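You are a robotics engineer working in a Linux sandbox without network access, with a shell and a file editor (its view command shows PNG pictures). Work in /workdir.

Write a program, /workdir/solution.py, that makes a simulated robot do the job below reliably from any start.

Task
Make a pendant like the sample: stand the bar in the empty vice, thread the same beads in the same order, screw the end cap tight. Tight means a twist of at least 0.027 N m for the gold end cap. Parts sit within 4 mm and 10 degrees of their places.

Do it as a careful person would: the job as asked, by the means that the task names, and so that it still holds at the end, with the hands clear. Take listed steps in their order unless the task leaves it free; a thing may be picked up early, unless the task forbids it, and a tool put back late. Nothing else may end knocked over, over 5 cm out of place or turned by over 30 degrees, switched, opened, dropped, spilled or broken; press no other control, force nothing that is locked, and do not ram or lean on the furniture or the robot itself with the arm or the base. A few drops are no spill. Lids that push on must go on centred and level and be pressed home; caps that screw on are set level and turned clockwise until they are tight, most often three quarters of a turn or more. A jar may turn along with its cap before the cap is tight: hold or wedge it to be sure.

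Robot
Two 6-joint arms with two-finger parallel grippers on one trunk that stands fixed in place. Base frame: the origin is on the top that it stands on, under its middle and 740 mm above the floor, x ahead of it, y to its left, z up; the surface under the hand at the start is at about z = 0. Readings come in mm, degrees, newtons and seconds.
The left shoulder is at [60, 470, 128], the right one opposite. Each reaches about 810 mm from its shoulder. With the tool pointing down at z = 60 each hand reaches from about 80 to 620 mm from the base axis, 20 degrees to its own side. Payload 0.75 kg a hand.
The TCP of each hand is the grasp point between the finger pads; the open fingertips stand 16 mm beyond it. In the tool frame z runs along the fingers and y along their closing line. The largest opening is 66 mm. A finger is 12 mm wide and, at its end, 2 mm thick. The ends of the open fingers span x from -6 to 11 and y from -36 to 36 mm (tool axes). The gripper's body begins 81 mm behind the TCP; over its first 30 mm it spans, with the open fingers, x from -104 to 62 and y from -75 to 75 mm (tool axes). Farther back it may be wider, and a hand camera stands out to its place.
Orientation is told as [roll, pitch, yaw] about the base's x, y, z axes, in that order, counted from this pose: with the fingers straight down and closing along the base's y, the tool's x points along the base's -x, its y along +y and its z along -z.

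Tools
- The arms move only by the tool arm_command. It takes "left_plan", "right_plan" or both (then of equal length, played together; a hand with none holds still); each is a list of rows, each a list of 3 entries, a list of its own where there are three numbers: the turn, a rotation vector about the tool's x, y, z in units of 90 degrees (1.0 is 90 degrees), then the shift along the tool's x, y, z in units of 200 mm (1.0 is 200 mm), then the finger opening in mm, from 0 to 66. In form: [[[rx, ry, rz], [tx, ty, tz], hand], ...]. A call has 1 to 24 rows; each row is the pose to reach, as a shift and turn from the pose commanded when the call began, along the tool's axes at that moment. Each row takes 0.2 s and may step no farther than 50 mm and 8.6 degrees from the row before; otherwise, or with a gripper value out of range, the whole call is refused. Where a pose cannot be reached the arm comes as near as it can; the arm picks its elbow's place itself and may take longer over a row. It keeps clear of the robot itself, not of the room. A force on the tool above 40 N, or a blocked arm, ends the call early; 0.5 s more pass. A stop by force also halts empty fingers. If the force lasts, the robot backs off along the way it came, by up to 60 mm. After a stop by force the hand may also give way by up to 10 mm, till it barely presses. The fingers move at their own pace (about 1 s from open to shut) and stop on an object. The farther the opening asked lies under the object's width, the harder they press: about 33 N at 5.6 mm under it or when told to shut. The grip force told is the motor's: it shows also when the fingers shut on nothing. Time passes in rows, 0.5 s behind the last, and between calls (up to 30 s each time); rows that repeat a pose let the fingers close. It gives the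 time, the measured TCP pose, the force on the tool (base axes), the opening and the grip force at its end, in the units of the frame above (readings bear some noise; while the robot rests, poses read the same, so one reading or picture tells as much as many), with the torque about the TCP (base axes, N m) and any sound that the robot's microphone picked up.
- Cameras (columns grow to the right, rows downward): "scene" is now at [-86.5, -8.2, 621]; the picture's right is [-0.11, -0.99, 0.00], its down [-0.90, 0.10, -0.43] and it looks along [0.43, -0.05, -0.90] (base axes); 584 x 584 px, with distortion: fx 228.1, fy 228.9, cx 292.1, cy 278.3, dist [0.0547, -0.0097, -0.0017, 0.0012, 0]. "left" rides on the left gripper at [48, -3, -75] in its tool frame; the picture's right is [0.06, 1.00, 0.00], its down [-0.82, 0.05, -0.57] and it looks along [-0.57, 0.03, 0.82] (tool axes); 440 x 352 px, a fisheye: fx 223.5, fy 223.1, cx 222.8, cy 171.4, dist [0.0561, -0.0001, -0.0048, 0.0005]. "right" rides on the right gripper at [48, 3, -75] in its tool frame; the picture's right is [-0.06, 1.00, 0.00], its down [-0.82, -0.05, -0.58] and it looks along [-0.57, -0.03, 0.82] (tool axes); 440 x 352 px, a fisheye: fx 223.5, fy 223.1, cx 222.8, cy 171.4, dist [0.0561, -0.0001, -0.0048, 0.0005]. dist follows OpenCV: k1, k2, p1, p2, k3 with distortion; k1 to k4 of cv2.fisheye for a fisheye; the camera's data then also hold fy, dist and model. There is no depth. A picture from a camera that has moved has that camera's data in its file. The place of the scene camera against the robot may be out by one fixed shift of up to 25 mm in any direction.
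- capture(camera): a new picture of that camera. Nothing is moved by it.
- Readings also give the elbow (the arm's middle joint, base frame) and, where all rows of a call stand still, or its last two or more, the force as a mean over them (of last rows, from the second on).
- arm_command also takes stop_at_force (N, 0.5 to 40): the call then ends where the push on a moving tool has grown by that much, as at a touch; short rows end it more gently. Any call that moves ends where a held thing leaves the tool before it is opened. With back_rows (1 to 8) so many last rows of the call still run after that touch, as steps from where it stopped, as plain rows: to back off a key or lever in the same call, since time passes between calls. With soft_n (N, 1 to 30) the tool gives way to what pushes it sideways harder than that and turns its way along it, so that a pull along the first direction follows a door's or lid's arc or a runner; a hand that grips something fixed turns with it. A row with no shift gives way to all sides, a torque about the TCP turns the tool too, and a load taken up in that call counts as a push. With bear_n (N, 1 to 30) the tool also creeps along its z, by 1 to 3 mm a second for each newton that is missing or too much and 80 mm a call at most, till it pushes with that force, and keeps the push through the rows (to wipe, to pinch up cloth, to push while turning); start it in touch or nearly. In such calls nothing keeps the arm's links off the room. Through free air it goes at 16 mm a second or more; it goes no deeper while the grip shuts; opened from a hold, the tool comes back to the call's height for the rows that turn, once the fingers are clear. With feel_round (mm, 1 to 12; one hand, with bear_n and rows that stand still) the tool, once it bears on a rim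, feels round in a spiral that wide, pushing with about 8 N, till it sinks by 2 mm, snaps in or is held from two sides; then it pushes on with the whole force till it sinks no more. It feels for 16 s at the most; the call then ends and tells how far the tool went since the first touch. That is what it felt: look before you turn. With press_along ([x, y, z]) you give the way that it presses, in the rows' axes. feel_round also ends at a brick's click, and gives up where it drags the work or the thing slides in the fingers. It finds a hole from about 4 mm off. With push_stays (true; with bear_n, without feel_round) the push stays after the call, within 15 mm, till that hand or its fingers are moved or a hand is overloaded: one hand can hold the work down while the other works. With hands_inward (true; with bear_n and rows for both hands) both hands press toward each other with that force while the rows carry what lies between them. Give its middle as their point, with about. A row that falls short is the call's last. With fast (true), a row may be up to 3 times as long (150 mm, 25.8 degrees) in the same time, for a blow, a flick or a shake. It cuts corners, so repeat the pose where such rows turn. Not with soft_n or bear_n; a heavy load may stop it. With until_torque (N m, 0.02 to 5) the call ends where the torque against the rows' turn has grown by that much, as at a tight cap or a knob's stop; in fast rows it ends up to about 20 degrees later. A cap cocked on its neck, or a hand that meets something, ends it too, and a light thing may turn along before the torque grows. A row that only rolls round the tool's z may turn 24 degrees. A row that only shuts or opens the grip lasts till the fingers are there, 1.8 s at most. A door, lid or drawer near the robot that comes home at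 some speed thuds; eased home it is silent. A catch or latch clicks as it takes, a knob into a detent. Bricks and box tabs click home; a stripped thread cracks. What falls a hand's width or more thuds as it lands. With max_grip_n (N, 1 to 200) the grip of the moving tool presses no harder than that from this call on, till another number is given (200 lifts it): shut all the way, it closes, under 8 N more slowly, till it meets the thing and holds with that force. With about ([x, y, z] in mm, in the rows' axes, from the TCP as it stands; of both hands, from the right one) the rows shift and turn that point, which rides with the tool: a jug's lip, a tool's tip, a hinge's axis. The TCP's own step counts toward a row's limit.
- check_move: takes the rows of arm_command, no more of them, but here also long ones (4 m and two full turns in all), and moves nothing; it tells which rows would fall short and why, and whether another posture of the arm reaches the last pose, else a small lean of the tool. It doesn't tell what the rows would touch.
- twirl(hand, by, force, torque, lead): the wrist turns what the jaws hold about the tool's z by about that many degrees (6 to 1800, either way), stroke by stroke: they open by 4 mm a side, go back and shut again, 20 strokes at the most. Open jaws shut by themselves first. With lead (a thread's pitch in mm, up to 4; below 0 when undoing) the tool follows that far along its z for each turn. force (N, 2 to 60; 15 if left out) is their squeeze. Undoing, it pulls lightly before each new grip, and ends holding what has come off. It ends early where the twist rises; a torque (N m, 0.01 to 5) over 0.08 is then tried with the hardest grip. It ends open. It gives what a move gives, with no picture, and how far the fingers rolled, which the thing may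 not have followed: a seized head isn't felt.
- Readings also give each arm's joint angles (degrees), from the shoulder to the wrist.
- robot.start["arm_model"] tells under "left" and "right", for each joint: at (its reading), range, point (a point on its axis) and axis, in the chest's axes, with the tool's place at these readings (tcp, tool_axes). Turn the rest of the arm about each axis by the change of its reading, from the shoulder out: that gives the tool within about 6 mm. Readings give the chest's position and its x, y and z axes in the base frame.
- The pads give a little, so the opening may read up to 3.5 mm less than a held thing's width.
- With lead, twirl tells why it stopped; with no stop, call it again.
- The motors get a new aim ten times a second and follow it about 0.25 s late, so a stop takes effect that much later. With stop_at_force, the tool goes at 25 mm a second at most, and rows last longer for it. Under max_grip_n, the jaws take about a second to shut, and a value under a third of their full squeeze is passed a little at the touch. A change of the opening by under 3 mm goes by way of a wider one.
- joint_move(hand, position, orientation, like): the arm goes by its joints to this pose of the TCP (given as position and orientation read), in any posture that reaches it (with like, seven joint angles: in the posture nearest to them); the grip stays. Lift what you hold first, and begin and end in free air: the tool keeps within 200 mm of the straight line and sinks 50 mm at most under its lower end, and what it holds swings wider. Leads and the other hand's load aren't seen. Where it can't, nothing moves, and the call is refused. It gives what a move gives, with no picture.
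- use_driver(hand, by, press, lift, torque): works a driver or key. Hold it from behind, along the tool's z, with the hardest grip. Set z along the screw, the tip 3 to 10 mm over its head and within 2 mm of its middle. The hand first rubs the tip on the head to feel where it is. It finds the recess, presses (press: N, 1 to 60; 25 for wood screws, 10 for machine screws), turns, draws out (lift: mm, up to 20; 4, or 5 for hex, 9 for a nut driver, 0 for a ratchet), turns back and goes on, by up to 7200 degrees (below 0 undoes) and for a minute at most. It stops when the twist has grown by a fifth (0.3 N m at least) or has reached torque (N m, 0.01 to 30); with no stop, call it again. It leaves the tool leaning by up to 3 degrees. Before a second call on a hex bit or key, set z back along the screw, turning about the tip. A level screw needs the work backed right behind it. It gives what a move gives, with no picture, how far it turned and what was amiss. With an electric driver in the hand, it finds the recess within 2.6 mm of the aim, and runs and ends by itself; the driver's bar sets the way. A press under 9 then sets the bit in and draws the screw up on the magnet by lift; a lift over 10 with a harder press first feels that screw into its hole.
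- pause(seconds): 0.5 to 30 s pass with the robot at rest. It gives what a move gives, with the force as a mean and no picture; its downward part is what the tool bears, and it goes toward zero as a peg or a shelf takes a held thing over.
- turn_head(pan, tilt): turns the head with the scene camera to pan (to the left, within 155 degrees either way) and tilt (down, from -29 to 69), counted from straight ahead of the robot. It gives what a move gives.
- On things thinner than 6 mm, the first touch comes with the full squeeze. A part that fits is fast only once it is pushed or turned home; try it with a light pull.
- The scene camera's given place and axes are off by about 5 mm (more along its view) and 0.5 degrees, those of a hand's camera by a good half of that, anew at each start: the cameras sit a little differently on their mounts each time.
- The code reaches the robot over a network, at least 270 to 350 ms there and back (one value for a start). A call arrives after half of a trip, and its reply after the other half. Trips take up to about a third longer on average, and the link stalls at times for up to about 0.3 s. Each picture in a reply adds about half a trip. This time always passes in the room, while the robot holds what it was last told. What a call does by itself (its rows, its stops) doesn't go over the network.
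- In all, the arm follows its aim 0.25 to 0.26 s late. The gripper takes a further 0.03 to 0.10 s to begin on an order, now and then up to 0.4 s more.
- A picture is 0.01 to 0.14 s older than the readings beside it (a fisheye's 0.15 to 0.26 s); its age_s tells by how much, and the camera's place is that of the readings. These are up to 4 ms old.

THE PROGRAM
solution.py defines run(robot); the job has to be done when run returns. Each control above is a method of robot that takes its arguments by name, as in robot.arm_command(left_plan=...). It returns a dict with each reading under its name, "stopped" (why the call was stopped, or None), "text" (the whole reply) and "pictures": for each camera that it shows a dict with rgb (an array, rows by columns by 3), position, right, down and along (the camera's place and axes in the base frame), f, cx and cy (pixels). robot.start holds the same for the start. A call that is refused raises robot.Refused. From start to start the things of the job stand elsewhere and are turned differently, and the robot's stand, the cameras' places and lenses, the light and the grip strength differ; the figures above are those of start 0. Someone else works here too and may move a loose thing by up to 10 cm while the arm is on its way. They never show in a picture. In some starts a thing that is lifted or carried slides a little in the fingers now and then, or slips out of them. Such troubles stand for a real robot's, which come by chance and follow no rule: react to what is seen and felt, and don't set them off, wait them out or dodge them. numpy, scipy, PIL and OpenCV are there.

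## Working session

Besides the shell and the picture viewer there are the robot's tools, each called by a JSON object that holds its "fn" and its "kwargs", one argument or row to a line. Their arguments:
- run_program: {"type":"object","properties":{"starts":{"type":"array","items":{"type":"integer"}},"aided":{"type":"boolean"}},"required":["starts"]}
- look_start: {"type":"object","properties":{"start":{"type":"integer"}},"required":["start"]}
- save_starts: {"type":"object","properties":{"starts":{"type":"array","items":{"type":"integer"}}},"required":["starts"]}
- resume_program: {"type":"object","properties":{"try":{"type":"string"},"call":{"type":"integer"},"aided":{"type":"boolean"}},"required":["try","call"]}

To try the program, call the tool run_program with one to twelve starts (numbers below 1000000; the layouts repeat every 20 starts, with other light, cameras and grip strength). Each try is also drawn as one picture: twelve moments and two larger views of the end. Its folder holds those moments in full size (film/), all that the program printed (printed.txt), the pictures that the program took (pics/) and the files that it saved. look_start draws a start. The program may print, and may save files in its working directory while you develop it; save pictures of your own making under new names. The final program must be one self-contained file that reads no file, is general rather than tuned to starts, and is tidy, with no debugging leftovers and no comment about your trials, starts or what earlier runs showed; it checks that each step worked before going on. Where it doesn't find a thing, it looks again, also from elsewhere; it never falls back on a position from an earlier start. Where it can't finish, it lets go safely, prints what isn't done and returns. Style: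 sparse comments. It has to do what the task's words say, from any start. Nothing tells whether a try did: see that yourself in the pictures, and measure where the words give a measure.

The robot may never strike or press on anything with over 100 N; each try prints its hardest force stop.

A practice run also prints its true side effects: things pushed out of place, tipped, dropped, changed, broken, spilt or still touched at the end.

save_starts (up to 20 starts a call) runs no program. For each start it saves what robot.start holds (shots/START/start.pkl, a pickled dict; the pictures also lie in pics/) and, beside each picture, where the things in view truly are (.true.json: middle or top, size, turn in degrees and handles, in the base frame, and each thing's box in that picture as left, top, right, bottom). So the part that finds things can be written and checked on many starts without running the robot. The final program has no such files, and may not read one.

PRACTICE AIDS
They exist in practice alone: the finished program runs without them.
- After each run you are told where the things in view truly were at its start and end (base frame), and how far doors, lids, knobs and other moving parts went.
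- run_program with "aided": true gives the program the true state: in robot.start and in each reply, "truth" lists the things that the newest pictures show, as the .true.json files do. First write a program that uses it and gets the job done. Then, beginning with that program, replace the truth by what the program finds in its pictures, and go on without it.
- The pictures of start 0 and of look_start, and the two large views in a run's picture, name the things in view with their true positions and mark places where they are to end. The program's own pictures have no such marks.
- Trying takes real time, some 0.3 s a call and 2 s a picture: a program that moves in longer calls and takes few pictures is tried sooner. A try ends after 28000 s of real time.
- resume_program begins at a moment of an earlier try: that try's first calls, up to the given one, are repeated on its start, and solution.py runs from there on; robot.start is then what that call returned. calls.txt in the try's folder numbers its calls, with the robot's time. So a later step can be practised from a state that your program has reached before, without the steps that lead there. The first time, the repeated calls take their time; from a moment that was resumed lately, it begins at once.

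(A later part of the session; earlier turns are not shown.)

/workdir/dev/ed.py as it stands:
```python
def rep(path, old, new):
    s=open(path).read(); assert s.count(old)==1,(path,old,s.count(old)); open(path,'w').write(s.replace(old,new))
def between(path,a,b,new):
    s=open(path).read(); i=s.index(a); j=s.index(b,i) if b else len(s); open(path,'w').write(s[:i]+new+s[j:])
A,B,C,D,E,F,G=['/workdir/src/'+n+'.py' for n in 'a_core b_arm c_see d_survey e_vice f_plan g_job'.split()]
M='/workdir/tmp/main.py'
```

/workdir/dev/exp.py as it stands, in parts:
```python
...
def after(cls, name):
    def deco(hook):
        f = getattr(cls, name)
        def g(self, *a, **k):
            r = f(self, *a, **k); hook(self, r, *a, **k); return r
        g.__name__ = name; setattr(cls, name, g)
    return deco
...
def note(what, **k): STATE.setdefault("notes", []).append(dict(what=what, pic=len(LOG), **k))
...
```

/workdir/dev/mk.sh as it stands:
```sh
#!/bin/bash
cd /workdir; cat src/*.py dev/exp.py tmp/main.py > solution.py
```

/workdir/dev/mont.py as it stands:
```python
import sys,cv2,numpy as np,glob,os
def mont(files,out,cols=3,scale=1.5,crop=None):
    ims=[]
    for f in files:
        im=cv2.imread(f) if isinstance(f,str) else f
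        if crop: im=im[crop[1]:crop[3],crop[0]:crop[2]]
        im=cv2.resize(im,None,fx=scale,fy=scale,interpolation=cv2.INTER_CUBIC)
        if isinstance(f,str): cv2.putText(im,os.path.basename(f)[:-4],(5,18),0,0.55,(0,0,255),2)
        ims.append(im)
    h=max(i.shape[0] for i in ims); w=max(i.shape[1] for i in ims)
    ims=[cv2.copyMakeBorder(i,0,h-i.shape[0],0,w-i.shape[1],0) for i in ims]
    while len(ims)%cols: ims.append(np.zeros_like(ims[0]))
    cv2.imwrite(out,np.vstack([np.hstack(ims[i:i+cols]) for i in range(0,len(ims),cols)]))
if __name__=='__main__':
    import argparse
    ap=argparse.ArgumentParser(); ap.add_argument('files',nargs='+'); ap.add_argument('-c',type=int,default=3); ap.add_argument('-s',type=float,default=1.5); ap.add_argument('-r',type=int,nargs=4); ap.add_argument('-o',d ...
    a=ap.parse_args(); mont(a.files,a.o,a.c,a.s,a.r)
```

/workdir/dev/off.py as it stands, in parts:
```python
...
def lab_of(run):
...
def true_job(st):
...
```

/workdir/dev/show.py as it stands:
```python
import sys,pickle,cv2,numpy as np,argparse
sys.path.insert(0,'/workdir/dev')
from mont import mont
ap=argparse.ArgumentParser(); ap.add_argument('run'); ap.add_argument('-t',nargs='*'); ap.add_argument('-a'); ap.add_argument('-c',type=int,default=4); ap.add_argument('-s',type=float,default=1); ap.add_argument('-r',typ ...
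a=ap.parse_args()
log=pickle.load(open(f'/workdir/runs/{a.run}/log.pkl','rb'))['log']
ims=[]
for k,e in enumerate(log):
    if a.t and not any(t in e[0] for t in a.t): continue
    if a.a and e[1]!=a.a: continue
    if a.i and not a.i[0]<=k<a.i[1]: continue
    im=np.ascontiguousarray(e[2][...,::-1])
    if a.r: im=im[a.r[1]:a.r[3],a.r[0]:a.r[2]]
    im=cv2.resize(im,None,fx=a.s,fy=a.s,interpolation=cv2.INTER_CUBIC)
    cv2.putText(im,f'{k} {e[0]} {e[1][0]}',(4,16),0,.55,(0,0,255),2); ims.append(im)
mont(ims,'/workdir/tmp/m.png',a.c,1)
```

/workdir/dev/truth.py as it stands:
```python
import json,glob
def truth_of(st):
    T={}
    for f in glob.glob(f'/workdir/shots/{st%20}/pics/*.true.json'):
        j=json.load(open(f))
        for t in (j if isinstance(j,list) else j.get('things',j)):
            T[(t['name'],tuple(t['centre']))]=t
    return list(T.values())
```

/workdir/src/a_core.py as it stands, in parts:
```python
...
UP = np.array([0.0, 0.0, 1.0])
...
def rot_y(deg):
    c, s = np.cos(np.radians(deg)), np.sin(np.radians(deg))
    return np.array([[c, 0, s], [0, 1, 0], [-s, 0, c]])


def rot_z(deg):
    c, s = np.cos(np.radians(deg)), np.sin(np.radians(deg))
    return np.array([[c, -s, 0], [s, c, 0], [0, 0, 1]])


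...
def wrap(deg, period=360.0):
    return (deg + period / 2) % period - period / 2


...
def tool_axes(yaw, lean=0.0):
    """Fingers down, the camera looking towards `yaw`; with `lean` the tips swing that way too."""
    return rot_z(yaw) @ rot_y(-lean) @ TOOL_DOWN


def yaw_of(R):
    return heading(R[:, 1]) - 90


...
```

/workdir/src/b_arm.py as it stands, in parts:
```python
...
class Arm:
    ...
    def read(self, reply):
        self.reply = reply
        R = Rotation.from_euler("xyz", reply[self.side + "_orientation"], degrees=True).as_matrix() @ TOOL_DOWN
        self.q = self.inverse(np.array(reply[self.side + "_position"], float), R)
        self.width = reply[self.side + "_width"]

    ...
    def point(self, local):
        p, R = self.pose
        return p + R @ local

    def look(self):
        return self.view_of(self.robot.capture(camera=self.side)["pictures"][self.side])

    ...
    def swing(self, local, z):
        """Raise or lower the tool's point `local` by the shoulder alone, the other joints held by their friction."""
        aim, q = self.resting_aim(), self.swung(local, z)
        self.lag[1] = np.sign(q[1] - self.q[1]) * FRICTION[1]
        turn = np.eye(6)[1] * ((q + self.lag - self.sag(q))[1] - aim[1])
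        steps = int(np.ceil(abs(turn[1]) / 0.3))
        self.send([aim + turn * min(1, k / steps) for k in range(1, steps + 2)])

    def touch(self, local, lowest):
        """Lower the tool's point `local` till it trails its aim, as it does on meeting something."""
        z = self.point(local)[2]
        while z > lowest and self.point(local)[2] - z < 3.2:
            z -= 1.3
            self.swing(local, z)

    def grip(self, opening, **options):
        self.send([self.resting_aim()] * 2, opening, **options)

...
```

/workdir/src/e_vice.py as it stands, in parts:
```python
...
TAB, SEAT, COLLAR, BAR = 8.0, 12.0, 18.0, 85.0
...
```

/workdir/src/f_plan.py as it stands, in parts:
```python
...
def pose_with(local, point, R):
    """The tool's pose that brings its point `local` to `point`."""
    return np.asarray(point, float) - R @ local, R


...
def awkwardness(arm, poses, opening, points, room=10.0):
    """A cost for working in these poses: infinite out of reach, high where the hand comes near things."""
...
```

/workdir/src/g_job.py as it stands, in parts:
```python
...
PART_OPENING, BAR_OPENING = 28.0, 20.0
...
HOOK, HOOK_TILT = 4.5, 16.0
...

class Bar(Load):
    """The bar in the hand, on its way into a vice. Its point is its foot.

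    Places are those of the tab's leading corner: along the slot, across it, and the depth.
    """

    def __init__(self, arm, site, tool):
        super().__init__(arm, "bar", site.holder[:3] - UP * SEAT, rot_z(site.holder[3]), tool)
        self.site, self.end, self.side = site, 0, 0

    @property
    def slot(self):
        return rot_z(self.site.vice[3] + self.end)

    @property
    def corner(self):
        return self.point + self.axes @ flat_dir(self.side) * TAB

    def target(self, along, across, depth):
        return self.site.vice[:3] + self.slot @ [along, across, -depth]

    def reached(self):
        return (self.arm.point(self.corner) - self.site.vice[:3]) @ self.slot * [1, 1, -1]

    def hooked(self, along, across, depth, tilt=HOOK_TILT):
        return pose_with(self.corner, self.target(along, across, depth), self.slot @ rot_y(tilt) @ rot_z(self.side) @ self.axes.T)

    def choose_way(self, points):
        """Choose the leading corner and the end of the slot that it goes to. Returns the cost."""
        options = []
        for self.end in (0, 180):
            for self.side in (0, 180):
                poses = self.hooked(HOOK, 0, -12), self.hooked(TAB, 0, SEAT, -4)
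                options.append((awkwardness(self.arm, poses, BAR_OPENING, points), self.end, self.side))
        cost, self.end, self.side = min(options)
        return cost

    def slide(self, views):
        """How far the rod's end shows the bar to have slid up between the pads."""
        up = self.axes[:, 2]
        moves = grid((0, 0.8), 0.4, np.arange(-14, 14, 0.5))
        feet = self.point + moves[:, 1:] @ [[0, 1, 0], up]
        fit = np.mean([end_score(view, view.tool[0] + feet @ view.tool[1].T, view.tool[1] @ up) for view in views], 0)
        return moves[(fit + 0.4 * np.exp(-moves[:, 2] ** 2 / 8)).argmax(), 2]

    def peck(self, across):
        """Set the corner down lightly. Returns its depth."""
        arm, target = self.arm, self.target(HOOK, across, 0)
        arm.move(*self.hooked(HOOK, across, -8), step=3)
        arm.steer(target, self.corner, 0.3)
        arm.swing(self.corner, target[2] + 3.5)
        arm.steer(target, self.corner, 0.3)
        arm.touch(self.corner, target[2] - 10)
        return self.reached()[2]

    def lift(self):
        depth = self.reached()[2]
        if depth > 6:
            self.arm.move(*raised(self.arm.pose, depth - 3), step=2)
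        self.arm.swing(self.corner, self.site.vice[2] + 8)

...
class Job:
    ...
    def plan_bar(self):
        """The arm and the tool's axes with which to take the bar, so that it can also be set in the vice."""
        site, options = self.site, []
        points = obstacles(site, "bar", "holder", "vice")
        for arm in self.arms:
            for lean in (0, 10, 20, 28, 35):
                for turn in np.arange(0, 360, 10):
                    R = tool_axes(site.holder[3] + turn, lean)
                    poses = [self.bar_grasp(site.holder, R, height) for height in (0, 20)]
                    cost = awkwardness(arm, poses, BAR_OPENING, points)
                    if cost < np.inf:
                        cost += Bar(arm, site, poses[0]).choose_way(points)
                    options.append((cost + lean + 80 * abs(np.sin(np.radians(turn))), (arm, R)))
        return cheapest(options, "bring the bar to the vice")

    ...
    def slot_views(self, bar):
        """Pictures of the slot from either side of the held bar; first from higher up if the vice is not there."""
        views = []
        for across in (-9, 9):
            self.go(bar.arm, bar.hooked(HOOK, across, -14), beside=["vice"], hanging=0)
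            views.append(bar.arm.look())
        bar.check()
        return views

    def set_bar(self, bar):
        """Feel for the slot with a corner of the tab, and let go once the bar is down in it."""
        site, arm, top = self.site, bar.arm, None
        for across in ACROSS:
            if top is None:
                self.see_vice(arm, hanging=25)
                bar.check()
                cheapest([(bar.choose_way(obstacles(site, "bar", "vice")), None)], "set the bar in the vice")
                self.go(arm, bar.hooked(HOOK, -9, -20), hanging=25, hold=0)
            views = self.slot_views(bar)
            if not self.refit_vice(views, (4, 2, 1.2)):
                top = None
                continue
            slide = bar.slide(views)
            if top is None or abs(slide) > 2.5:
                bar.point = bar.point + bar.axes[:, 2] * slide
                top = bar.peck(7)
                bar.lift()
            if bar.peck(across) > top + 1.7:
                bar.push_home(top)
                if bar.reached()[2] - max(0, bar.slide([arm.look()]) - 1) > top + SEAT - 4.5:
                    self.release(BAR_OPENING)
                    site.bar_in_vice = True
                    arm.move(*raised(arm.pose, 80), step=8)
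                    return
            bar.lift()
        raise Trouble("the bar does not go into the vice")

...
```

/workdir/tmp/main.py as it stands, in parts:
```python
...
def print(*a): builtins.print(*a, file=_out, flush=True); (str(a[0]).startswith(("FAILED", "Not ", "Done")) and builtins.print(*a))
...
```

```bash
cd /workdir; for s in 29 25 23 27; do echo == $s; grep -v "^parts\|^stations" runs/028_start$s/out.txt | cut -c1-150 | head -70; done
```

```text
== 29
vice 15 [ 139.35 -135.42   23.87  137.01    0.      0.  ] [ 139 -136   12] y137 t0
bar plan left -10 lean 28
  grip take_bar 1.9 32.7
vice 18 [ 139.25 -136.35   23.78  137.03    0.     -0.  ] [ 139 -136   12] y137 t0
  slide 20 -0.5 [ 151 -134   76] y138 t16 [ 139.19 -136.18   23.51  136.72]
  peck 69 7 [ 5.95  4.98 -9.39] way 180 0 [ 0.  -0.6  3.2]
  peck 93 0 [ 5.29 -0.42  4.65] way 180 0 [ 1.5 -8.1  6.7]
    push [ 7.63 -0.54 -5.09]
    push [7.96 0.65 0.72]
    push [ 8.81 -0.1  -0.68]
    push [ 9.6  -1.55  0.08]
    push [10.04 -1.32 -0.04]
  slide 21 0.0 [ 138 -137   67] y134 t2 [ 139.19 -136.18   23.51  136.72]
  rod 24 [ 1.9 -1.3 73. ] 0.21 [ 136 -127   60] y138 t13
Done [ 1.9 -1.3 73. ] 0.2072865932200413 [ 136 -127   60] y138 t13
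== 25
vice 15 [169.03 -50.54  34.82  -0.16  -0.    -0.  ] [170 -49  24] y1 t0
bar plan left 0 lean 0
  grip take_bar 1.6 27.5
vice 18 [169.29 -49.27  34.72   0.57   0.    -0.  ] [170 -49  24] y1 t0
  slide 20 -1.5 [173 -40  88] y180 t17 [168.52 -48.47  34.73   1.55]
  peck 74 7 [3.05 5.66 2.02] way 0 0 [-3.6 10.9  3.4]
  peck 96 0 [ 4.65 -1.85  2.11] way 0 0 [-4.2 11.6  1.9]
  slide 22 -1.5 [173 -39  90] y-178 t17 [168.5  -48.56  34.77   1.31]
  !! 120 arm_command stopped in row 4 (left hand): the held thing left the tool; the commanded pose is now the measured one [] set_bar
FAILED ['run', 'bar_only', 'set_bar', 'peck', 'touch', 'swing', 'send'] Mishap('stopped in row 4 (left hand): the held thing left the tool; the comman
== 23
vice 15 [174.34 133.78  36.03 -21.72  -0.     0.  ] [175 134  24] y159 t0
bar plan left 0 lean 0
  grip take_bar 1.8 28.5
vice 18 [174.57 133.84  36.05 -21.61  -0.     0.  ] [175 134  24] y159 t0
  slide 20 -2.5 [184 142  93] y154 t18 [173.89 134.09  35.97 -21.25]
  peck 73 7 [3.51 6.32 3.24] way 0 0 [-0.7  2.8 11. ]
  peck 98 0 [3.62 0.05 5.34] way 0 0 [0.1 3.3 9.9]
    push [ 8.57 -0.67  6.61]
    push [14.12 -1.54  1.04]
  slide 21 3.0 [175 134  78] y156 t3 [173.89 134.09  35.97 -21.25]
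  slide 23 3.0 [186 139  94] y156 t23 [173.5  133.93  35.92 -20.86]
  peck 124 7 [4.76 7.19 0.95] way 0 0 [-1.   2.   9.7]
  peck 139 0.6 [3.67 0.42 1.14] way 0 0 [-1.7  3.3  8.4]
  slide 25 0.5 [181 140  91] y161 t24 [173.59 134.09  35.94 -21.78]
  peck 160 -0.6 [ 4.41 -0.85  2.74] way 0 0 [ 0.   2.4 10.2]
    push [ 9.49 -1.13  4.45]
    push [14.23 -2.02 -1.92]
  slide 26 1.0 [174 133  78] y161 t6 [173.59 134.09  35.94 -21.78]
  slide 28 1.5 [183 140  92] y162 t28 [173.12 133.93  35.89 -21.19]
  peck 185 0 [ 6.91 -0.72  3.43] way 0 0 [-0.7  1.6  8.8]
    push [10.1  -1.3   4.13]
    push [14.02 -2.65 -1.75]
  slide 29 0.0 [173 132  78] y166 t10 [173.12 133.93  35.89 -21.19]
  slide 31 2.5 [184 140  91] y168 t33 [172.72 133.94  35.86 -20.55]
  peck 213 1.2 [3.55 0.75 1.87] way 0 0 [-2.   3.8  9.5]
  slide 33 3.0 [185 140  89] y171 t34 [172.8  133.89  35.84 -21.64]
  peck 240 7 [6.95 5.64 3.01] way 0 0 [ 1.4 -2.6  8.8]
  peck 261 -1.2 [ 2.88  0.14 10.38] way 0 0 [ 0.3 -1.5  4.9]
    push [ 8.76 -1.06  9.  ]
    push [13.47 -2.47  2.79]
    push [ 8.61 -1.59 10.86]
    push [ 9.46 -1.39 13.49]
    push [ 9.59 -0.96 16.22]
  slide 34 -14.0 [181 131  52] y-112 t61 [172.8  133.89  35.84 -21.64]
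  rod 37 [-1.4  0.9 73. ] -0.03 [195 125  37] y-113 t98
Done [-1.4  0.9 73. ] -0.034903250058767904 [195 125  37] y-113 t98
== 27
vice 15 [282.27 272.68  29.7   67.71 -12.33   0.06] [282 271  18] y68 t13
  grip level_vice 35.9 29.0
vice 16 [282.27 279.05  23.93  67.22   0.    -0.  ] [282 280  12] y68 t0
bar plan left 0 lean 0
  grip take_bar 1.7 29.0
vice 19 [282.07 278.91  23.87  67.45   0.    -0.  ] [282 280  12] y68 t0
  slide 21 0.0 [286 268  80] y68 t15 [281.92 278.64  23.89  67.71]
  peck 78 7 [4.28 7.87 0.4 ] way 180 0 [-3.4  4.3 11.4]
  peck 102 0 [7.55 0.26 8.57] way 180 0 [-1.4 -3.  10. ]
    push [9.16 0.55 5.17]
    push [10.77  0.78  1.8 ]
    push [13.99  0.79  3.48]
    push [14.49  1.07  3.84]
  slide 22 -1.0 [280 272  63] y68 t15 [281.92 278.64  23.89  67.71]
  slide 24 1.0 [285 263  80] y68 t37 [285.75 278.22  23.86  67.59]
  peck 131 0.6 [ 5.09 -0.69  8.05] way 180 0 [-3.   0.7  9.6]
    push [ 8.44 -0.11  5.11]
    push [10.52  0.18  2.96]
    push [10.85  0.75  3.31]
    push [12.09  0.89  3.81]
  slide 25 -2.5 [284 273  63] y68 t19 [285.75 278.22  23.86  67.59]
  slide 27 1.0 [288 263  79] y68 t38 [287.74 277.98  23.86  67.36]
  peck 160 -0.6 [ 5.41 -0.54  7.63] way 180 0 [-3.6  1.6  8.2]
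    push [ 7.83 -0.08  6.01]
    push [9.83 0.58 2.73]
    push [10.67  0.71  3.27]
    push [13.76  0.74  4.62]
  slide 28 -6.0 [284 270  62] y67 t26 [287.74 277.98  23.86  67.36]
  slide 30 0.0 [290 260  79] y67 t46 [290.57 277.85  23.86  66.16]
  peck 196 0 [ 2.81 -2.06  7.87] way 180 0 [-3.5  2.4 11.8]
    push [ 8.49 -2.2   6.2 ]
    push [ 9.95 -0.95  1.88]
    push [11.93  0.02  2.38]
    push [14.48  2.85  4.02]
  slide 31 -7.0 [287 266  60] y47 t41 [290.57 277.85  23.86  66.16]
  slide 33 0.5 [293 259  75] y27 t62 [290.77 278.14  23.84  66.26]
  peck 222 1.2 [ 2.58 -2.68 10.4 ] way 180 0 [ 3.3 -3.3 -2.5]
    push [ 8.65 -1.96  5.98]
    push [ 9.69 -1.97  4.46]
    push [10.31 -0.27  5.18]
    push [11.86  0.68  8.73]
    push [ 8.97 -2.02 14.35]
  slide 34 -13.5 [284 270  47] y-10 t59 [290.77 278.14  23.84  66.26]
  rod 37 [-5.6  0.7 73. ] -0.01 [285 267  26] y-25 t96
Done [-5.6  0.7 73. ] -0.005134310856917734 [285 267  26] y-25 t96
```

```bash
cd /workdir && for s in 21 26 22 33 28 31 32 34; do echo == $s; grep -v "^parts\|^stations\|^vice\|^Done" runs/028_start$s/out.txt | cut -c1-120 | head -40; done
```

```text
== 21
bar plan left -180 lean 28
  grip take_bar 1.6 21.9
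  slide 20 -1.0 [ 170 -173   71] y-88 t15 [ 178.7  -185.64   24.16   91.04]
  peck 70 7 [ 3.49  6.43 -0.88] way 0 0 [-0.3 -0.8  5. ]
  peck 93 0 [4.54 0.24 1.63] way 0 0 [-1.3  2.1  4.4]
    push [9.03 0.9  4.24]
    push [ 9.59 -0.07 -1.08]
    push [10.33  0.16  5.5 ]
    push [10.45  0.77  9.23]
    push [10.91  0.58 10.94]
  slide 21 1.0 [ 178 -184   54] y-88 t5 [ 178.7  -185.64   24.16   91.04]
  rod 24 [-0.9  4.  72. ] 0.52 [ 178 -181   54] y-88 t0
== 26
bar plan right 0 lean 0
  grip take_bar 1.7 31.6
  slide 20 -1.0 [  99 -227   79] y-15 t16 [ 107.53 -218.79   22.89  -13.94]
  peck 64 7 [ 4.63  5.29 -1.11] way 180 0 [-0.7 -4.2 13.1]
  peck 74 0 [ 3.68 -0.85 -0.99] way 180 0 [-0.6 -4.7 14.2]
  slide 22 0.0 [  98 -225   80] y-11 t16 [ 107.43 -218.79   22.9   -14.28]
  peck 93 0.6 [ 3.95 -1.11 -1.21] way 180 0 [-0.7 -5.3 11.7]
  slide 24 0.0 [  98 -225   80] y-11 t16 [ 107.77 -218.71   22.93  -13.96]
  peck 118 -0.6 [ 3.3  -2.88 -1.01] way 180 0 [-1.5 -3.6 11.7]
  slide 26 0.0 [  98 -227   80] y-11 t16 [ 107.79 -218.6    22.93  -13.86]
  peck 139 0 [ 4.63 -1.25 -0.87] way 180 0 [-0.9 -4.9 13.9]
  slide 28 0.0 [  99 -226   80] y-10 t16 [ 107.86 -218.6    22.96  -14.07]
  peck 160 1.2 [4.06 1.86 2.42] way 180 0 [-2.4 -3.9 11.2]
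    push [8.02 1.91 2.49]
    push [9.48 2.66 2.38]
    push [9.26 2.46 5.88]
    push [9.36 2.7  8.47]
    push [ 9.09  2.35 10.95]
  slide 29 0.5 [ 109 -221   54] y-13 t2 [ 107.86 -218.6    22.96  -14.07]
  rod 32 [ 0.2  0.  72.5] 0.44 [ 107 -220   54] y-13 t0
== 22
bar plan left 0 lean 0
  grip take_bar 1.7 29.7
  slide 20 0.5 [288  23  90] y73 t16 [292.87  13.16  35.66  73.53]
  peck 72 7 [ 3.95  5.54 -0.26] way 0 180 [-4.2  7.7  3.5]
  peck 89 0 [ 3.06 -1.96 -0.28] way 0 180 [0.1 1.3 7.5]
  slide 22 0.0 [287  25  88] y72 t16 [292.93  12.77  35.57  73.86]
  peck 111 0.6 [ 3.35 -0.92 -0.45] way 0 180 [-5.   7.6  2.5]
  slide 24 0.0 [287  23  89] y73 t16 [292.95  12.84  35.53  73.44]
  peck 129 -0.6 [ 2.81 -2.99 -0.49] way 0 180 [0.  1.3 7.1]
  slide 26 0.0 [287  25  89] y73 t16 [292.89  12.8   35.48  73.99]
  peck 148 0 [ 3.47 -1.25 -0.64] way 0 180 [-1.3  1.8  7. ]
  slide 28 0.0 [287  24  88] y73 t16 [293.15  12.85  35.49  73.79]
  peck 174 1.2 [3.53 0.09 2.34] way 0 180 [-5.5  8.3  4.5]
    push [7.65 0.68 4.09]
    push [9.04 0.1  4.25]
    push [9.51 0.68 8.95]
    push [ 9.42  0.75 11.09]
    push [ 9.22  0.5  11.32]
  slide 29 0.0 [293  12  66] y73 t3 [293.15  12.85  35.49  73.79]
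  rod 32 [ 0.   0.  72.5] 0.94 [293  14  66] y73 t0
== 33
  grip level_vice 35.9 33.1
bar plan right 0 lean 0
  grip take_bar 1.6 33.0
  slide 21 0.5 [144 -65  76] y112 t16 [155.69 -74.61  23.69 109.5 ]
  peck 78 7 [ 4.7   6.95 -1.73] way 0 0 [-1.5 -1.8 10.7]
  peck 102 0 [4.19 1.77 4.14] way 0 0 [-0.8 -4.6  4.4]
    push [6.12 0.95 3.41]
    push [8.12 1.1  4.79]
    push [8.19 1.06 6.36]
    push [8.49 1.35 9.26]
    push [ 8.36  1.19 11.05]
  slide 22 0.0 [156 -73  54] y110 t3 [155.69 -74.61  23.69 109.5 ]
  rod 25 [-0.1 -1.1 73. ] 0.98 [155 -72  54] y110 t0
== 28
bar plan left 0 lean 0
  grip take_bar 1.7 21.1
  slide 20 0.5 [210 -37  93] y123 t16 [222.83 -40.87  35.54 123.98]
  peck 69 7 [ 4.25  7.16 -0.7 ] way 0 180 [-2.8  8.1  2.4]
  peck 87 0 [3.92 0.62 2.54] way 0 180 [-1.6  5.4  7.3]
    push [ 7.11 -0.24  4.66]
    push [8.76 0.63 3.56]
    push [9.3  0.06 8.72]
    push [ 9.33  0.06 11.84]
    push [ 8.66  0.78 11.74]
  slide 21 -1.0 [222 -41  66] y124 t1 [222.83 -40.87  35.54 123.98]
  rod 24 [-0.3 -0.1 73. ] 0.52 [222 -40  66] y124 t0
== 31
  grip level_vice 35.7 33.2
bar plan left -180 lean 0
  grip take_bar 1.5 33.1
  slide 21 1.0 [283 -12  78] y104 t16 [293.53 -19.3   23.4  104.53]
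  peck 80 7 [ 1.59  5.81 -0.34] way 0 0 [-0.1 -0.9  7.3]
  peck 104 0 [ 3.1  -0.06  2.3 ] way 0 0 [-5.9  8.3  3.9]
    push [ 8.06 -0.04  4.87]
    push [9.44 0.12 3.41]
    push [9.06 0.25 5.05]
    push [ 9.55  0.01 10.54]
    push [ 8.95 -0.37 11.49]
  slide 22 0.0 [293 -20  54] y103 t2 [293.53 -19.3   23.4  104.53]
  rod 25 [ 0.5  0.1 72.5] 0.69 [293 -18  54] y103 t0
== 32
bar plan left 0 lean 0
  grip take_bar 1.8 29.8
  slide 20 1.0 [177 -14  93] y137 t16 [191.52 -14.44  35.43 136.98]
  peck 73 7 [ 2.45  8.34 -0.66] way 0 180 [-0.7  1.2  5. ]
  peck 98 0 [5.78 0.64 6.22] way 0 180 [-1.3  6.6  6.5]
    push [6.83 0.23 5.42]
    push [9.8  0.2  3.68]
    push [9.99 0.27 6.36]
    push [ 9.83 -0.17  9.09]
    push [ 9.75  0.47 11.66]
  slide 21 0.0 [190 -13  66] y137 t2 [191.52 -14.44  35.43 136.98]
  rod 24 [-1.  -0.5 73.5] 0.87 [189 -12  66] y137 t0
== 34
bar plan right -180 lean 0
  grip take_bar 1.6 33.1
  slide 20 -1.5 [ 289 -172   78] y-61 t17 [ 302.44 -175.16   22.4   118.88]
  peck 73 7 [4.78 5.24 0.94] way 0 180 [-2.9 -3.4 11. ]
  peck 97 0 [ 4.38 -0.54  7.87] way 0 180 [-2.5 -2.7  9.4]
    push [ 4.61 -0.91  7.73]
    push [ 8.41 -0.47  6.71]
    push [ 8.28 -1.01  7.54]
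    push [ 8.56 -0.66 11.92]
    push [ 8.28 -0.69 13.12]
  slide 21 -0.5 [ 302 -176   54] y-61 t2 [ 302.44 -175.16   22.4   118.88]
  rod 24 [ 0.1  0.1 73. ] 0.74 [ 302 -175   54] y-61 t0
```

```bash
cd /workdir && python3 dev/show.py 028_start27 -i 19 31 -c 6 -s 1.6 -r 140 50 305 300 && cp tmp/m.png tmp/m1.png && python3 dev/show.py 028_start25 -i 16 24 -c 6 -s 1.6 -r 140 50 305 300; tail -25 runs/028_start25/calls.txt | cut -c1-200
```

```text
97 204.4 s arm_command
98 206.0 s arm_command
99 206.4 s capture
100 208.3 s arm_command
101 208.6 s capture
102 210.7 s arm_command
103 211.7 s arm_command
104 212.8 s arm_command
105 213.8 s arm_command
106 214.9 s arm_command
107 215.9 s arm_command
108 217.0 s arm_command
109 218.9 s arm_command
110 220.1 s arm_command
111 221.2 s arm_command
112 222.2 s arm_command
113 223.2 s arm_command
114 224.3 s arm_command
115 225.3 s arm_command
116 226.9 s arm_command
117 228.3 s arm_command
118 230.2 s arm_command
119 231.9 s arm_command
120 233.9 s arm_command
121 235.0 s joint_move
```

View /workdir/tmp/m1.png

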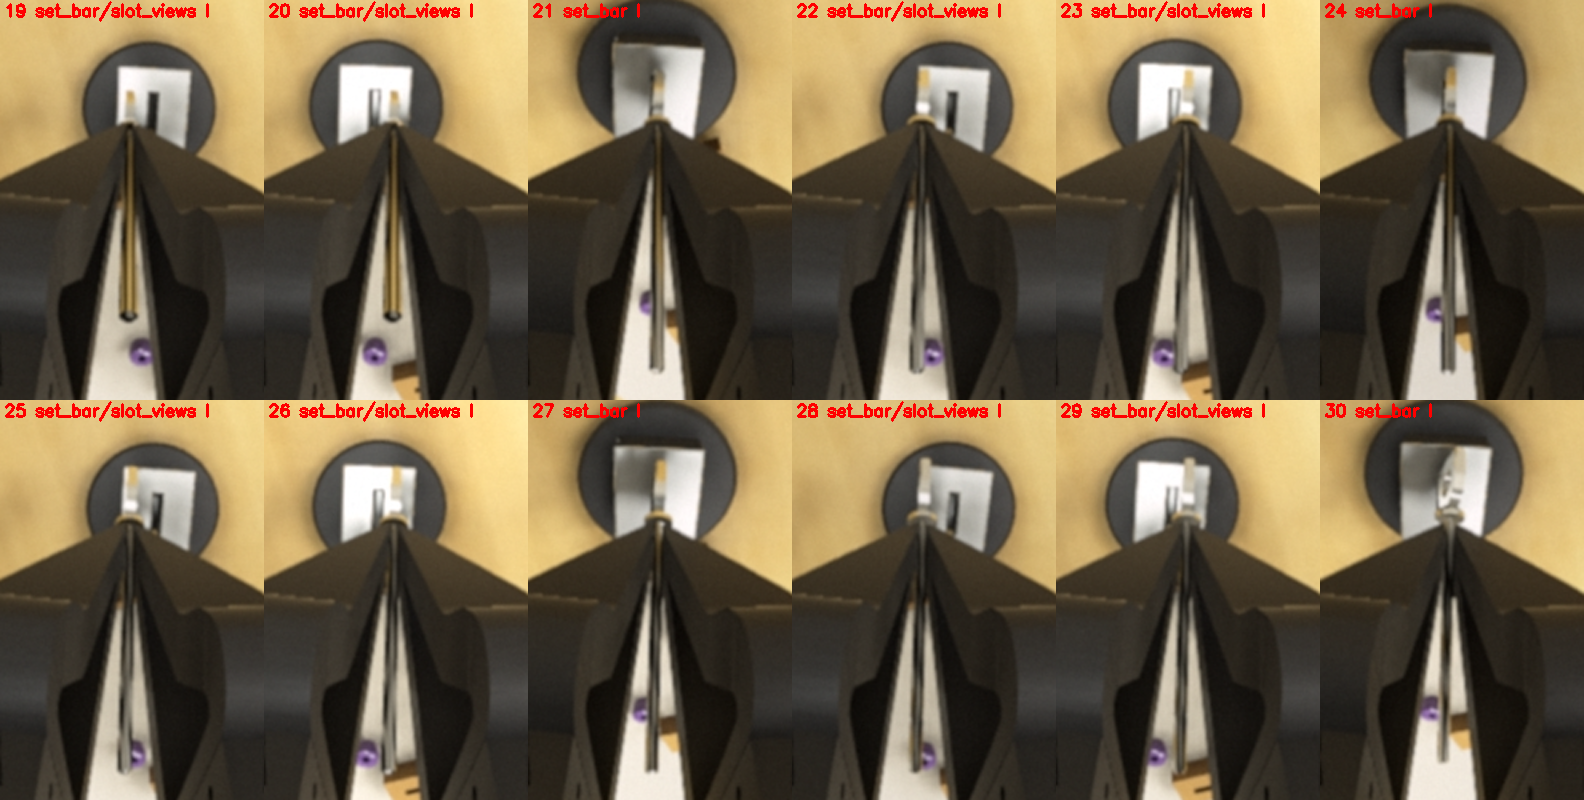

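View /workdir/tmp/m.png

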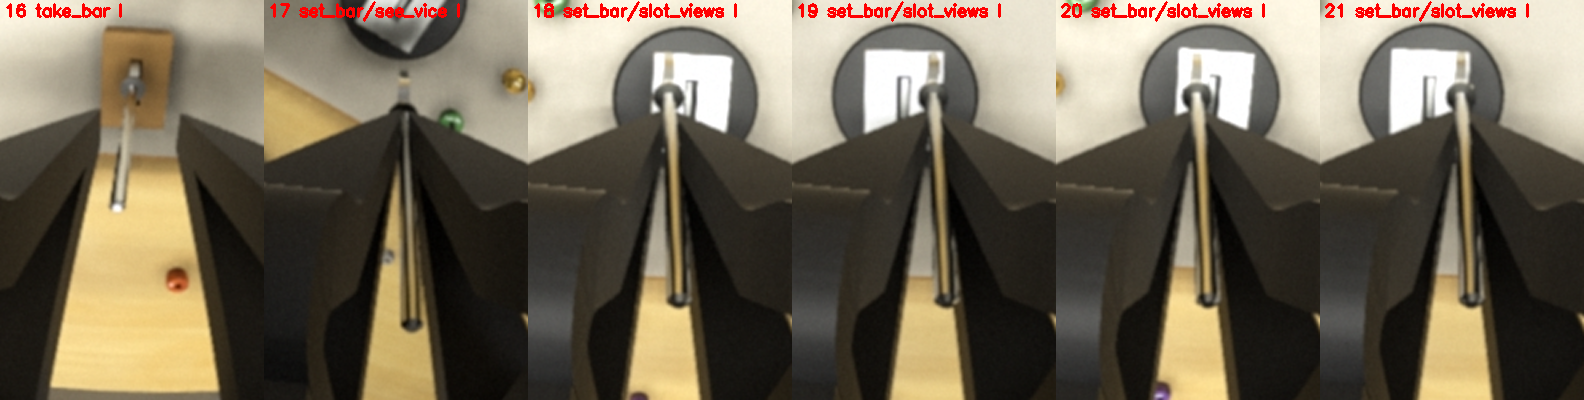

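```bash
cd /workdir && cat > tmp/t1.py <<'EOF'
exec(open('dev/off.py').read())
for st in (25,23,26,21,29,22,34):
    arms,views,conv=lab_of(f'028_start{st}')
    print('==',st)
    for k,v in enumerate(views):
        if 'set_bar' not in v.tag: continue
        T={t['name']:t for t in v.truth}
        if 'pendant bar' not in T: continue
        t=T['pendant bar']; p,R=v.tool
        if k==17 or k==18 and st==25: pass
        print(k,v.tag[-10:],(R.T@(conv(t['centre'])-p)).round(1),t['tilt'],'tool tilt',round(np.degrees(np.arccos(-R[2,2]))),round(v.width,1))
print(t)
EOF
python3 tmp/t1.py
```

```text
== 25
17 r/see_vice [ 4.6 -0.6 -1.9] 1 tool tilt 1 1.7
18 slot_views [ 8.1  0.  -1.1] 17 tool tilt 16 1.7
19 slot_views [ 8.2  0.2 -1.2] 17 tool tilt 16 1.7
20 slot_views [ 7.5 -0.8 -1.4] 17 tool tilt 16 1.7
21 slot_views [ 8.3  0.1 -1.8] 17 tool tilt 16 1.7
== 23
17 r/see_vice [ 8.2 -0.1 -1.2] 2 tool tilt 0 1.8
18 slot_views [ 7.7  0.9 -1.2] 17 tool tilt 16 1.8
19 slot_views [ 7.4  1.1 -2.3] 18 tool tilt 16 1.8
20 set_bar [ 6.3  1.  -1.6] 3 tool tilt 4 1.8
21 slot_views [ 6.1  1.4 -2. ] 23 tool tilt 16 1.8
22 slot_views [ 5.5  0.6 -2.6] 23 tool tilt 16 1.8
23 slot_views [ 6.3  0.4 -2.1] 24 tool tilt 15 1.8
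24 slot_views [ 5.9  0.1 -1.9] 24 tool tilt 16 1.8
25 set_bar [ 6.  1. -2.] 6 tool tilt 5 1.8
26 slot_views [ 5.1  0.7 -1.8] 28 tool tilt 15 1.8
27 slot_views [ 5.2  0.7 -1.9] 28 tool tilt 16 1.8
28 set_bar [ 5.   0.6 -2.2] 10 tool tilt 6 1.8
29 slot_views [ 4.8  0.9 -1.4] 33 tool tilt 16 1.8
30 slot_views [ 4.   1.1 -1.8] 33 tool tilt 16 1.8
31 slot_views [ 2.7  0.6 -1.1] 33 tool tilt 15 1.8
32 slot_views [ 2.3  1.1 -1.3] 34 tool tilt 16 1.8
33 set_bar [-4.9  1.4  3.9] 61 tool tilt 4 1.8
== 26
17 r/see_vice [ 3.9  1.7 -2.1] 0 tool tilt 0 1.7
18 slot_views [ 2.3  2.1 -1.7] 16 tool tilt 16 1.7
19 slot_views [ 3.   2.5 -2.1] 16 tool tilt 16 1.7
20 slot_views [ 3.2  1.9 -1.8] 16 tool tilt 16 1.7
21 slot_views [ 2.6  1.9 -2.6] 16 tool tilt 16 1.7
22 slot_views [ 3.5  2.5 -1.4] 16 tool tilt 16 1.7
23 slot_views [ 3.   2.1 -2.3] 16 tool tilt 16 1.7
24 slot_views [ 3.5  2.9 -1.9] 16 tool tilt 16 1.7
25 slot_views [ 3.1  2.7 -2.3] 16 tool tilt 16 1.7
26 slot_views [ 3.   2.2 -2.1] 16 tool tilt 16 1.7
27 slot_views [ 3.1  2.4 -1.5] 16 tool tilt 16 1.7
28 set_bar [ 3.5  2.3 -2.9] 2 tool tilt 3 1.7
== 21
17 r/see_vice [-2.  -2.1 -0.5] 7 tool tilt 33 1.9
18 slot_views [-1.5 -0.2 -0.8] 16 tool tilt 44 1.9
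19 slot_views [-1.4 -0.7 -0.8] 15 tool tilt 43 1.9
20 set_bar [-1.7 -0.4 -0.5] 5 tool tilt 24 1.6
== 29
17 r/see_vice [-3.6 -1.  -1.4] 10 tool tilt 19 1.9
18 slot_views [-3.3 -1.2 -0.9] 16 tool tilt 13 1.9
19 slot_views [-3.4 -0.9 -1.2] 16 tool tilt 12 1.9
20 set_bar [-3.9 -0.6 -1.2] 2 tool tilt 31 1.5
== 22
17 r/see_vice [ 4.1 -0.3 -3.2] 1 tool tilt 0 1.7
18 slot_views [ 5.  -0.  -3.5] 16 tool tilt 16 1.7
19 slot_views [ 4.8 -0.2 -3.9] 16 tool tilt 16 1.7
20 slot_views [ 4.5  0.  -3.4] 16 tool tilt 16 1.7
21 slot_views [ 4.3 -0.4 -3.5] 16 tool tilt 16 1.7
22 slot_views [ 4.2 -0.1 -3.6] 16 tool tilt 16 1.7
23 slot_views [ 4.6 -0.8 -4. ] 16 tool tilt 16 1.7
24 slot_views [ 5.   0.1 -3.8] 16 tool tilt 16 1.7
25 slot_views [ 4.8 -0.5 -4.1] 16 tool tilt 16 1.7
26 slot_views [ 4.7 -0.3 -4. ] 16 tool tilt 16 1.7
27 slot_views [ 5.4 -0.5 -3.2] 16 tool tilt 16 1.7
28 set_bar [ 4.4 -0.4 -4. ] 3 tool tilt 3 1.7
== 34
17 r/see_vice [ 5.8  1.4 -4.1] 1 tool tilt 0 1.6
18 slot_views [ 5.1  1.4 -4.3] 17 tool tilt 16 1.6
19 slot_views [ 4.8  1.4 -4. ] 17 tool tilt 16 1.6
20 set_bar [ 5.2  1.3 -4.3] 2 tool tilt 3 1.6
{'name': 'pendant bar', 'centre': [303.0, -177.0, 54.0], 'size': [16.0, 8.0, 85.0], 'yaw': -61.0, 'tilt': 2, 'foot_top_z': [11.0, 96.0]}
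```

```bash
cd /workdir && grep -H "bar plan" runs/0[12]*/printed.txt runs/02[0-7]*/out.txt 2>/dev/null | cut -c1-120 | head -40; grep -h "peck" runs/027_start*/out.txt | awk '{print}' | sed 's/.*load//' | sort | uniq | head -70 | paste - - - -; python3 dev/show.py 027_start29 -i 22 27 -c 5 -s 1.8 -r 130 50 315 300
```

```text
runs/019_start12/printed.txt:bar plan left 0 lean 0
runs/019_start5/printed.txt:bar plan left 0 lean 0
runs/019_start8/printed.txt:bar plan left 0 lean 0
runs/020_start12/printed.txt:bar plan left 0 lean 0
runs/020_start5/printed.txt:bar plan left 0 lean 0
runs/020_start8/printed.txt:bar plan left 0 lean 0
runs/021_start12/out.txt:bar plan left 0 lean 0
runs/021_start5/out.txt:bar plan left 0 lean 0
runs/021_start8/out.txt:bar plan left 0 lean 0
runs/022_start12/out.txt:bar plan left 0 lean 0
runs/022_start3/out.txt:bar plan left 0 lean 0
runs/022_start5/out.txt:bar plan left 0 lean 0
runs/022_start8/out.txt:bar plan left 0 lean 0
runs/026_start1/out.txt:bar plan right 75 lean 20
runs/026_start12/out.txt:bar plan left 0 lean 0
runs/026_start8/out.txt:bar plan left 0 lean 0
runs/026_start9/out.txt:bar plan left 180 lean 20
runs/027_start20/out.txt:bar plan right 0 lean 0
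runs/027_start21/out.txt:bar plan left -180 lean 28
runs/027_start24/out.txt:bar plan left 0 lean 0
runs/027_start26/out.txt:bar plan right 0 lean 0
runs/027_start29/out.txt:bar plan right -140 lean 35
runs/027_start30/out.txt:bar plan left 0 lean 0
runs/027_start33/out.txt:bar plan right 0 lean 0
 [ 0.4  0.3 11.5] 0.3	 [ 0.6  0.6 13.8] 1.6	 [ 0.7  0.5 13.8] 1.6	 [ 0.7  0.6 13.8] 1.6
 [ 0.8  0.7 10.4] 0.5	 [ 1.9  0.1 11.3] 1.0	 [ 2.   0.2 12.6] 0.7	 [ 2.1  0.1 12.1] 1.7
 [ 2.1  0.4 14.2] 0.5	 [ 2.2  0.1 11.7] 1.9	 [ 2.2  0.4 14.9] 1.4	 [ 2.2  0.7 14.2] 0.4
 [ 2.3  0.2 15.5] 1.0	 [ 2.3  0.3 15.5] 1.0	 [ 2.4  0.7 12.5] 1.3	 [ 2.5  0.2 15.5] 1.0
 [ 2.6  0.2 11.2] 0.7	 [ 2.8  0.3 12.1] 1.3	 [ 2.8  0.4 14.1] 0.4	 [ 2.9  0.  13.4] 1.6
 [ 2.9  0.1 13.4] 1.6	 [ 2.9  0.5 12.1] 1.4	 [ 2.9  0.6 12.1] 1.4	 [ 3.   0.3 14.9] 0.8
 [ 3.   0.4 14.9] 0.8	 [ 3.   0.5 12.1] 1.3	 [ 3.   0.5 12.1] 1.4	 [ 3.1  0.4 14.9] 0.8
 [ 3.2  0.1 12.3] 1.6	 [ 3.2  0.2 13.4] 1.8	 [ 3.2  0.2 13.9] 1.1	 [ 3.2  0.6 10.7] 1.2
 [ 3.2  0.6 11.5] 1.4	 [ 3.2  0.7 11.5] 1.4	 [ 3.3  0.1 12.1] 1.4	 [ 3.3  0.3 12.8] 1.4
 [ 3.3  0.6 12.8] 1.4	 [ 3.3  0.6 15. ] 0.7	 [ 3.5  0.2 11.9] 1.7	 [ 3.6  0.2 12.1] 1.4
 [ 3.6  0.2 14. ] 1.1	 [ 3.7  0.2 11.8] 1.9	 [ 3.7  0.2 12. ] 1.5	 [ 3.9  0.4 14.6] 1.3
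 [ 7.   0.1 13.8] 1.1	 [ 7.  -0.1 13.8] 0.9	 [ 7.7  0.1 15.7] 2.1	 [ 8.8  0.3 15.7] 2.0
```

View /workdir/tmp/m.png

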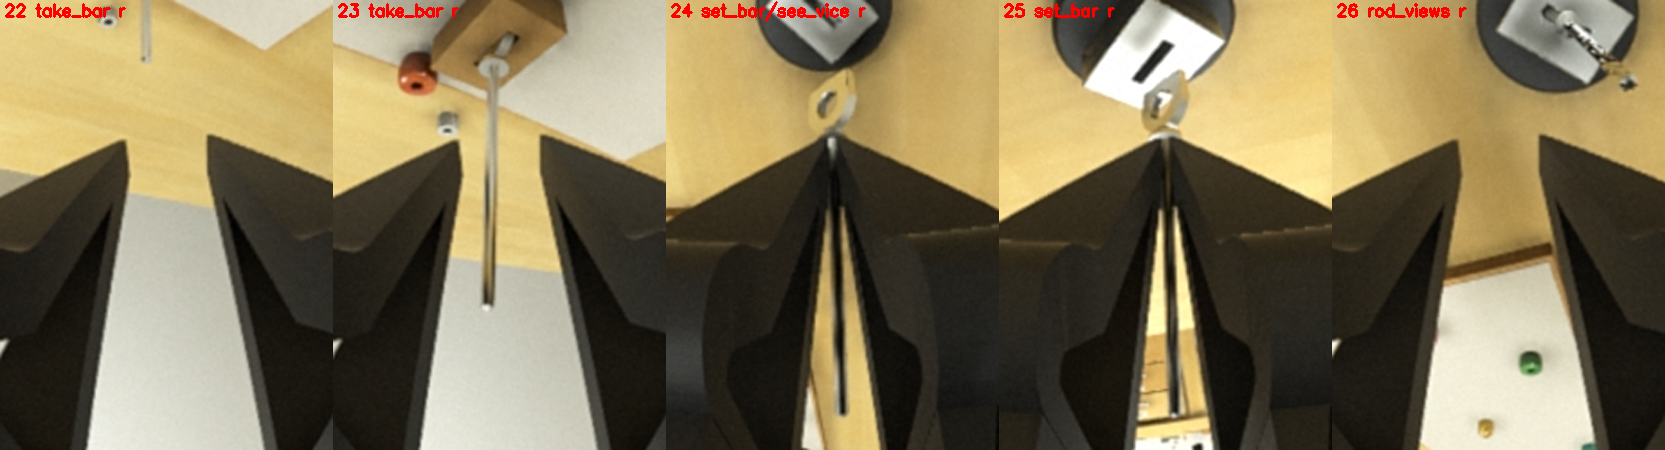

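```bash
cd /workdir && cat > tmp/e1.py <<'EOF'
exec(open('dev/ed.py').read())
between(B,'    def touch(self','    def grip(self','''    def touch(self, local, expected, lowest):
        """Lower the tool's point `local` till it stops following: at about the expected height, or for long."""
        z, heights = self.point(local)[2], [np.inf] * 8
        while heights[-1] > lowest:
            z = min(z, heights[-1]) - 1.2
            self.swing(local, z)
            heights.append(self.point(local)[2])
            if heights[-4] - heights[-1] < 1.3 if heights[-1] < expected + 3 else heights[-9] - heights[-1] < 3:
                break

''')
between(G,'class Bar(Load):','    def slide(self','''class Bar(Load):
    """The bar in the hand, on its way into a vice. Its point is its foot; the tab faces the camera.

    Places are those of the tab's leading corner: along the slot, across it towards the camera, and the depth.
    """

    def __init__(self, arm, site, tool):
        axes = rot_z(site.holder[3])
        axes = axes if axes[:, 1] @ tool[1][:, 0] > 0 else axes @ rot_z(180)
        super().__init__(arm, "bar", site.holder[:3] - UP * SEAT, axes, tool)
        self.site, self.turn, self.lead = site, 0, 1

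    @property
    def slot(self):
        return rot_z(self.site.vice[3] + self.turn)

    @property
    def corner(self):
        return self.point + self.axes[:, 0] * self.lead * TAB

    def target(self, along, across, depth):
        return self.site.vice[:3] + self.slot @ [self.lead * along, across, -depth]

    def reached(self):
        return (self.arm.point(self.corner) - self.site.vice[:3]) @ self.slot * [self.lead, 1, -1]

    def hooked(self, along, across, depth, tilt=HOOK_TILT):
        return pose_with(self.corner, self.target(along, across, depth), self.slot @ rot_y(self.lead * tilt) @ self.axes.T)

    def choose_way(self, points):
        """Choose the side from which to face the slot, and the leading corner. Returns the cost."""
        options = []
        for self.turn in (0, 180):
            for self.lead in (1, -1):
                poses = self.hooked(HOOK, -8, -14), self.hooked(TAB, 0, SEAT, -3)
                options.append((awkwardness(self.arm, poses, BAR_OPENING, points), self.turn, self.lead))
        cost, self.turn, self.lead = min(options)
        return cost

''')
rep(G,"    def peck(self, across):","    def peck(self, across, deepest=10.0):")
rep(G,"arm.touch(self.corner, target[2] - 10)","arm.touch(self.corner, target[2], target[2] - deepest)")
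rep(G,"options.append((cost + lean + 80 * abs(np.sin(np.radians(turn))), (arm, R)))","options.append((cost + abs(lean - 10), (arm, R)))")
rep(G,"for turn in np.arange(0, 360, 10):\n                    R = tool_axes(site.holder","for turn in (90, 270):\n                    R = tool_axes(site.holder")
rep(G,"for across in (-9, 9):","for across in (-22, -10):")
rep(G,"bar.hooked(HOOK, -9, -20)","bar.hooked(HOOK, -22, -20)")
between(G,"            slide = bar.slide(views)\n","                bar.push_home","""            bar.slide(views)
            top = bar.peck(-8)
            arm.look()
            bar.lift()
            if bar.peck(across, top + 3) > top + 1.7:
""")
rep(G,"if bar.reached()[2] - max(0, bar.slide([arm.look()]) - 1) > top + SEAT - 4.5:","bar.slide([arm.look()])\n                if bar.reached()[2] > top + SEAT - 4.5:")
EOF
python3 tmp/e1.py
python3 - <<'EOF'
s=open('/workdir/tmp/main.py').read()
s+='''
ACROSS = ACROSS[:8]
@after(Arm, "swing")
def _(arm, r, local, z):
    STATE.setdefault("sw", []).append((round(z - STATE["job"].site.vice[2], 1), round(arm.point(local)[2] - STATE["job"].site.vice[2], 1)))
@after(Arm, "touch")
def _(arm, r, *a): print("    sw", " ".join(f"{a}>{b}" for a, b in STATE["sw"])); STATE["sw"] = []
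@after(Arm, "look")
def _(arm, r):
    b = STATE["job"].load
    if isinstance(b, Bar): note("bar", point=b.point.copy(), axes=b.axes.copy(), lead=b.lead, turn=b.turn, vice=STATE["job"].site.vice.copy())
'''
open('/workdir/tmp/main.py','w').write(s)
EOF
sh dev/mk.sh && cat > tmp/t2.py <<'EOF'
exec(open('dev/off.py').read())
for st in range(20):
    j=true_job(st)
    try:
        oc=cheapest
        def cheapest(options,what):
            global last; last=min(o[0] for o in options); return oc(options,what)
        arm,R=j.plan_bar(); print(st,arm.side,round(wrap(yaw_of(R)-j.site.holder[3])),round(np.degrees(np.arccos(-R[2,2]))),round(last))
    except Trouble as e: print(st,e)
    cheapest=oc
EOF
python3 tmp/t2.py
```

```text
0 right 90 10 1
1 right -90 20 19
2 left 90 10 2
3 left 90 10 2
4 left 90 10 4
5 right -90 10 0
6 right -90 10 1
7 left 90 10 1
8 right -90 10 1
9 right -90 28 25
10 left 90 10 1
11 right -90 10 2
12 right -90 10 1
13 right 90 10 3
14 right -90 10 1
15 right 90 10 3
16 right -90 0 559
17 left 90 10 1
18 left 90 10 4
19 left 90 10 1
```

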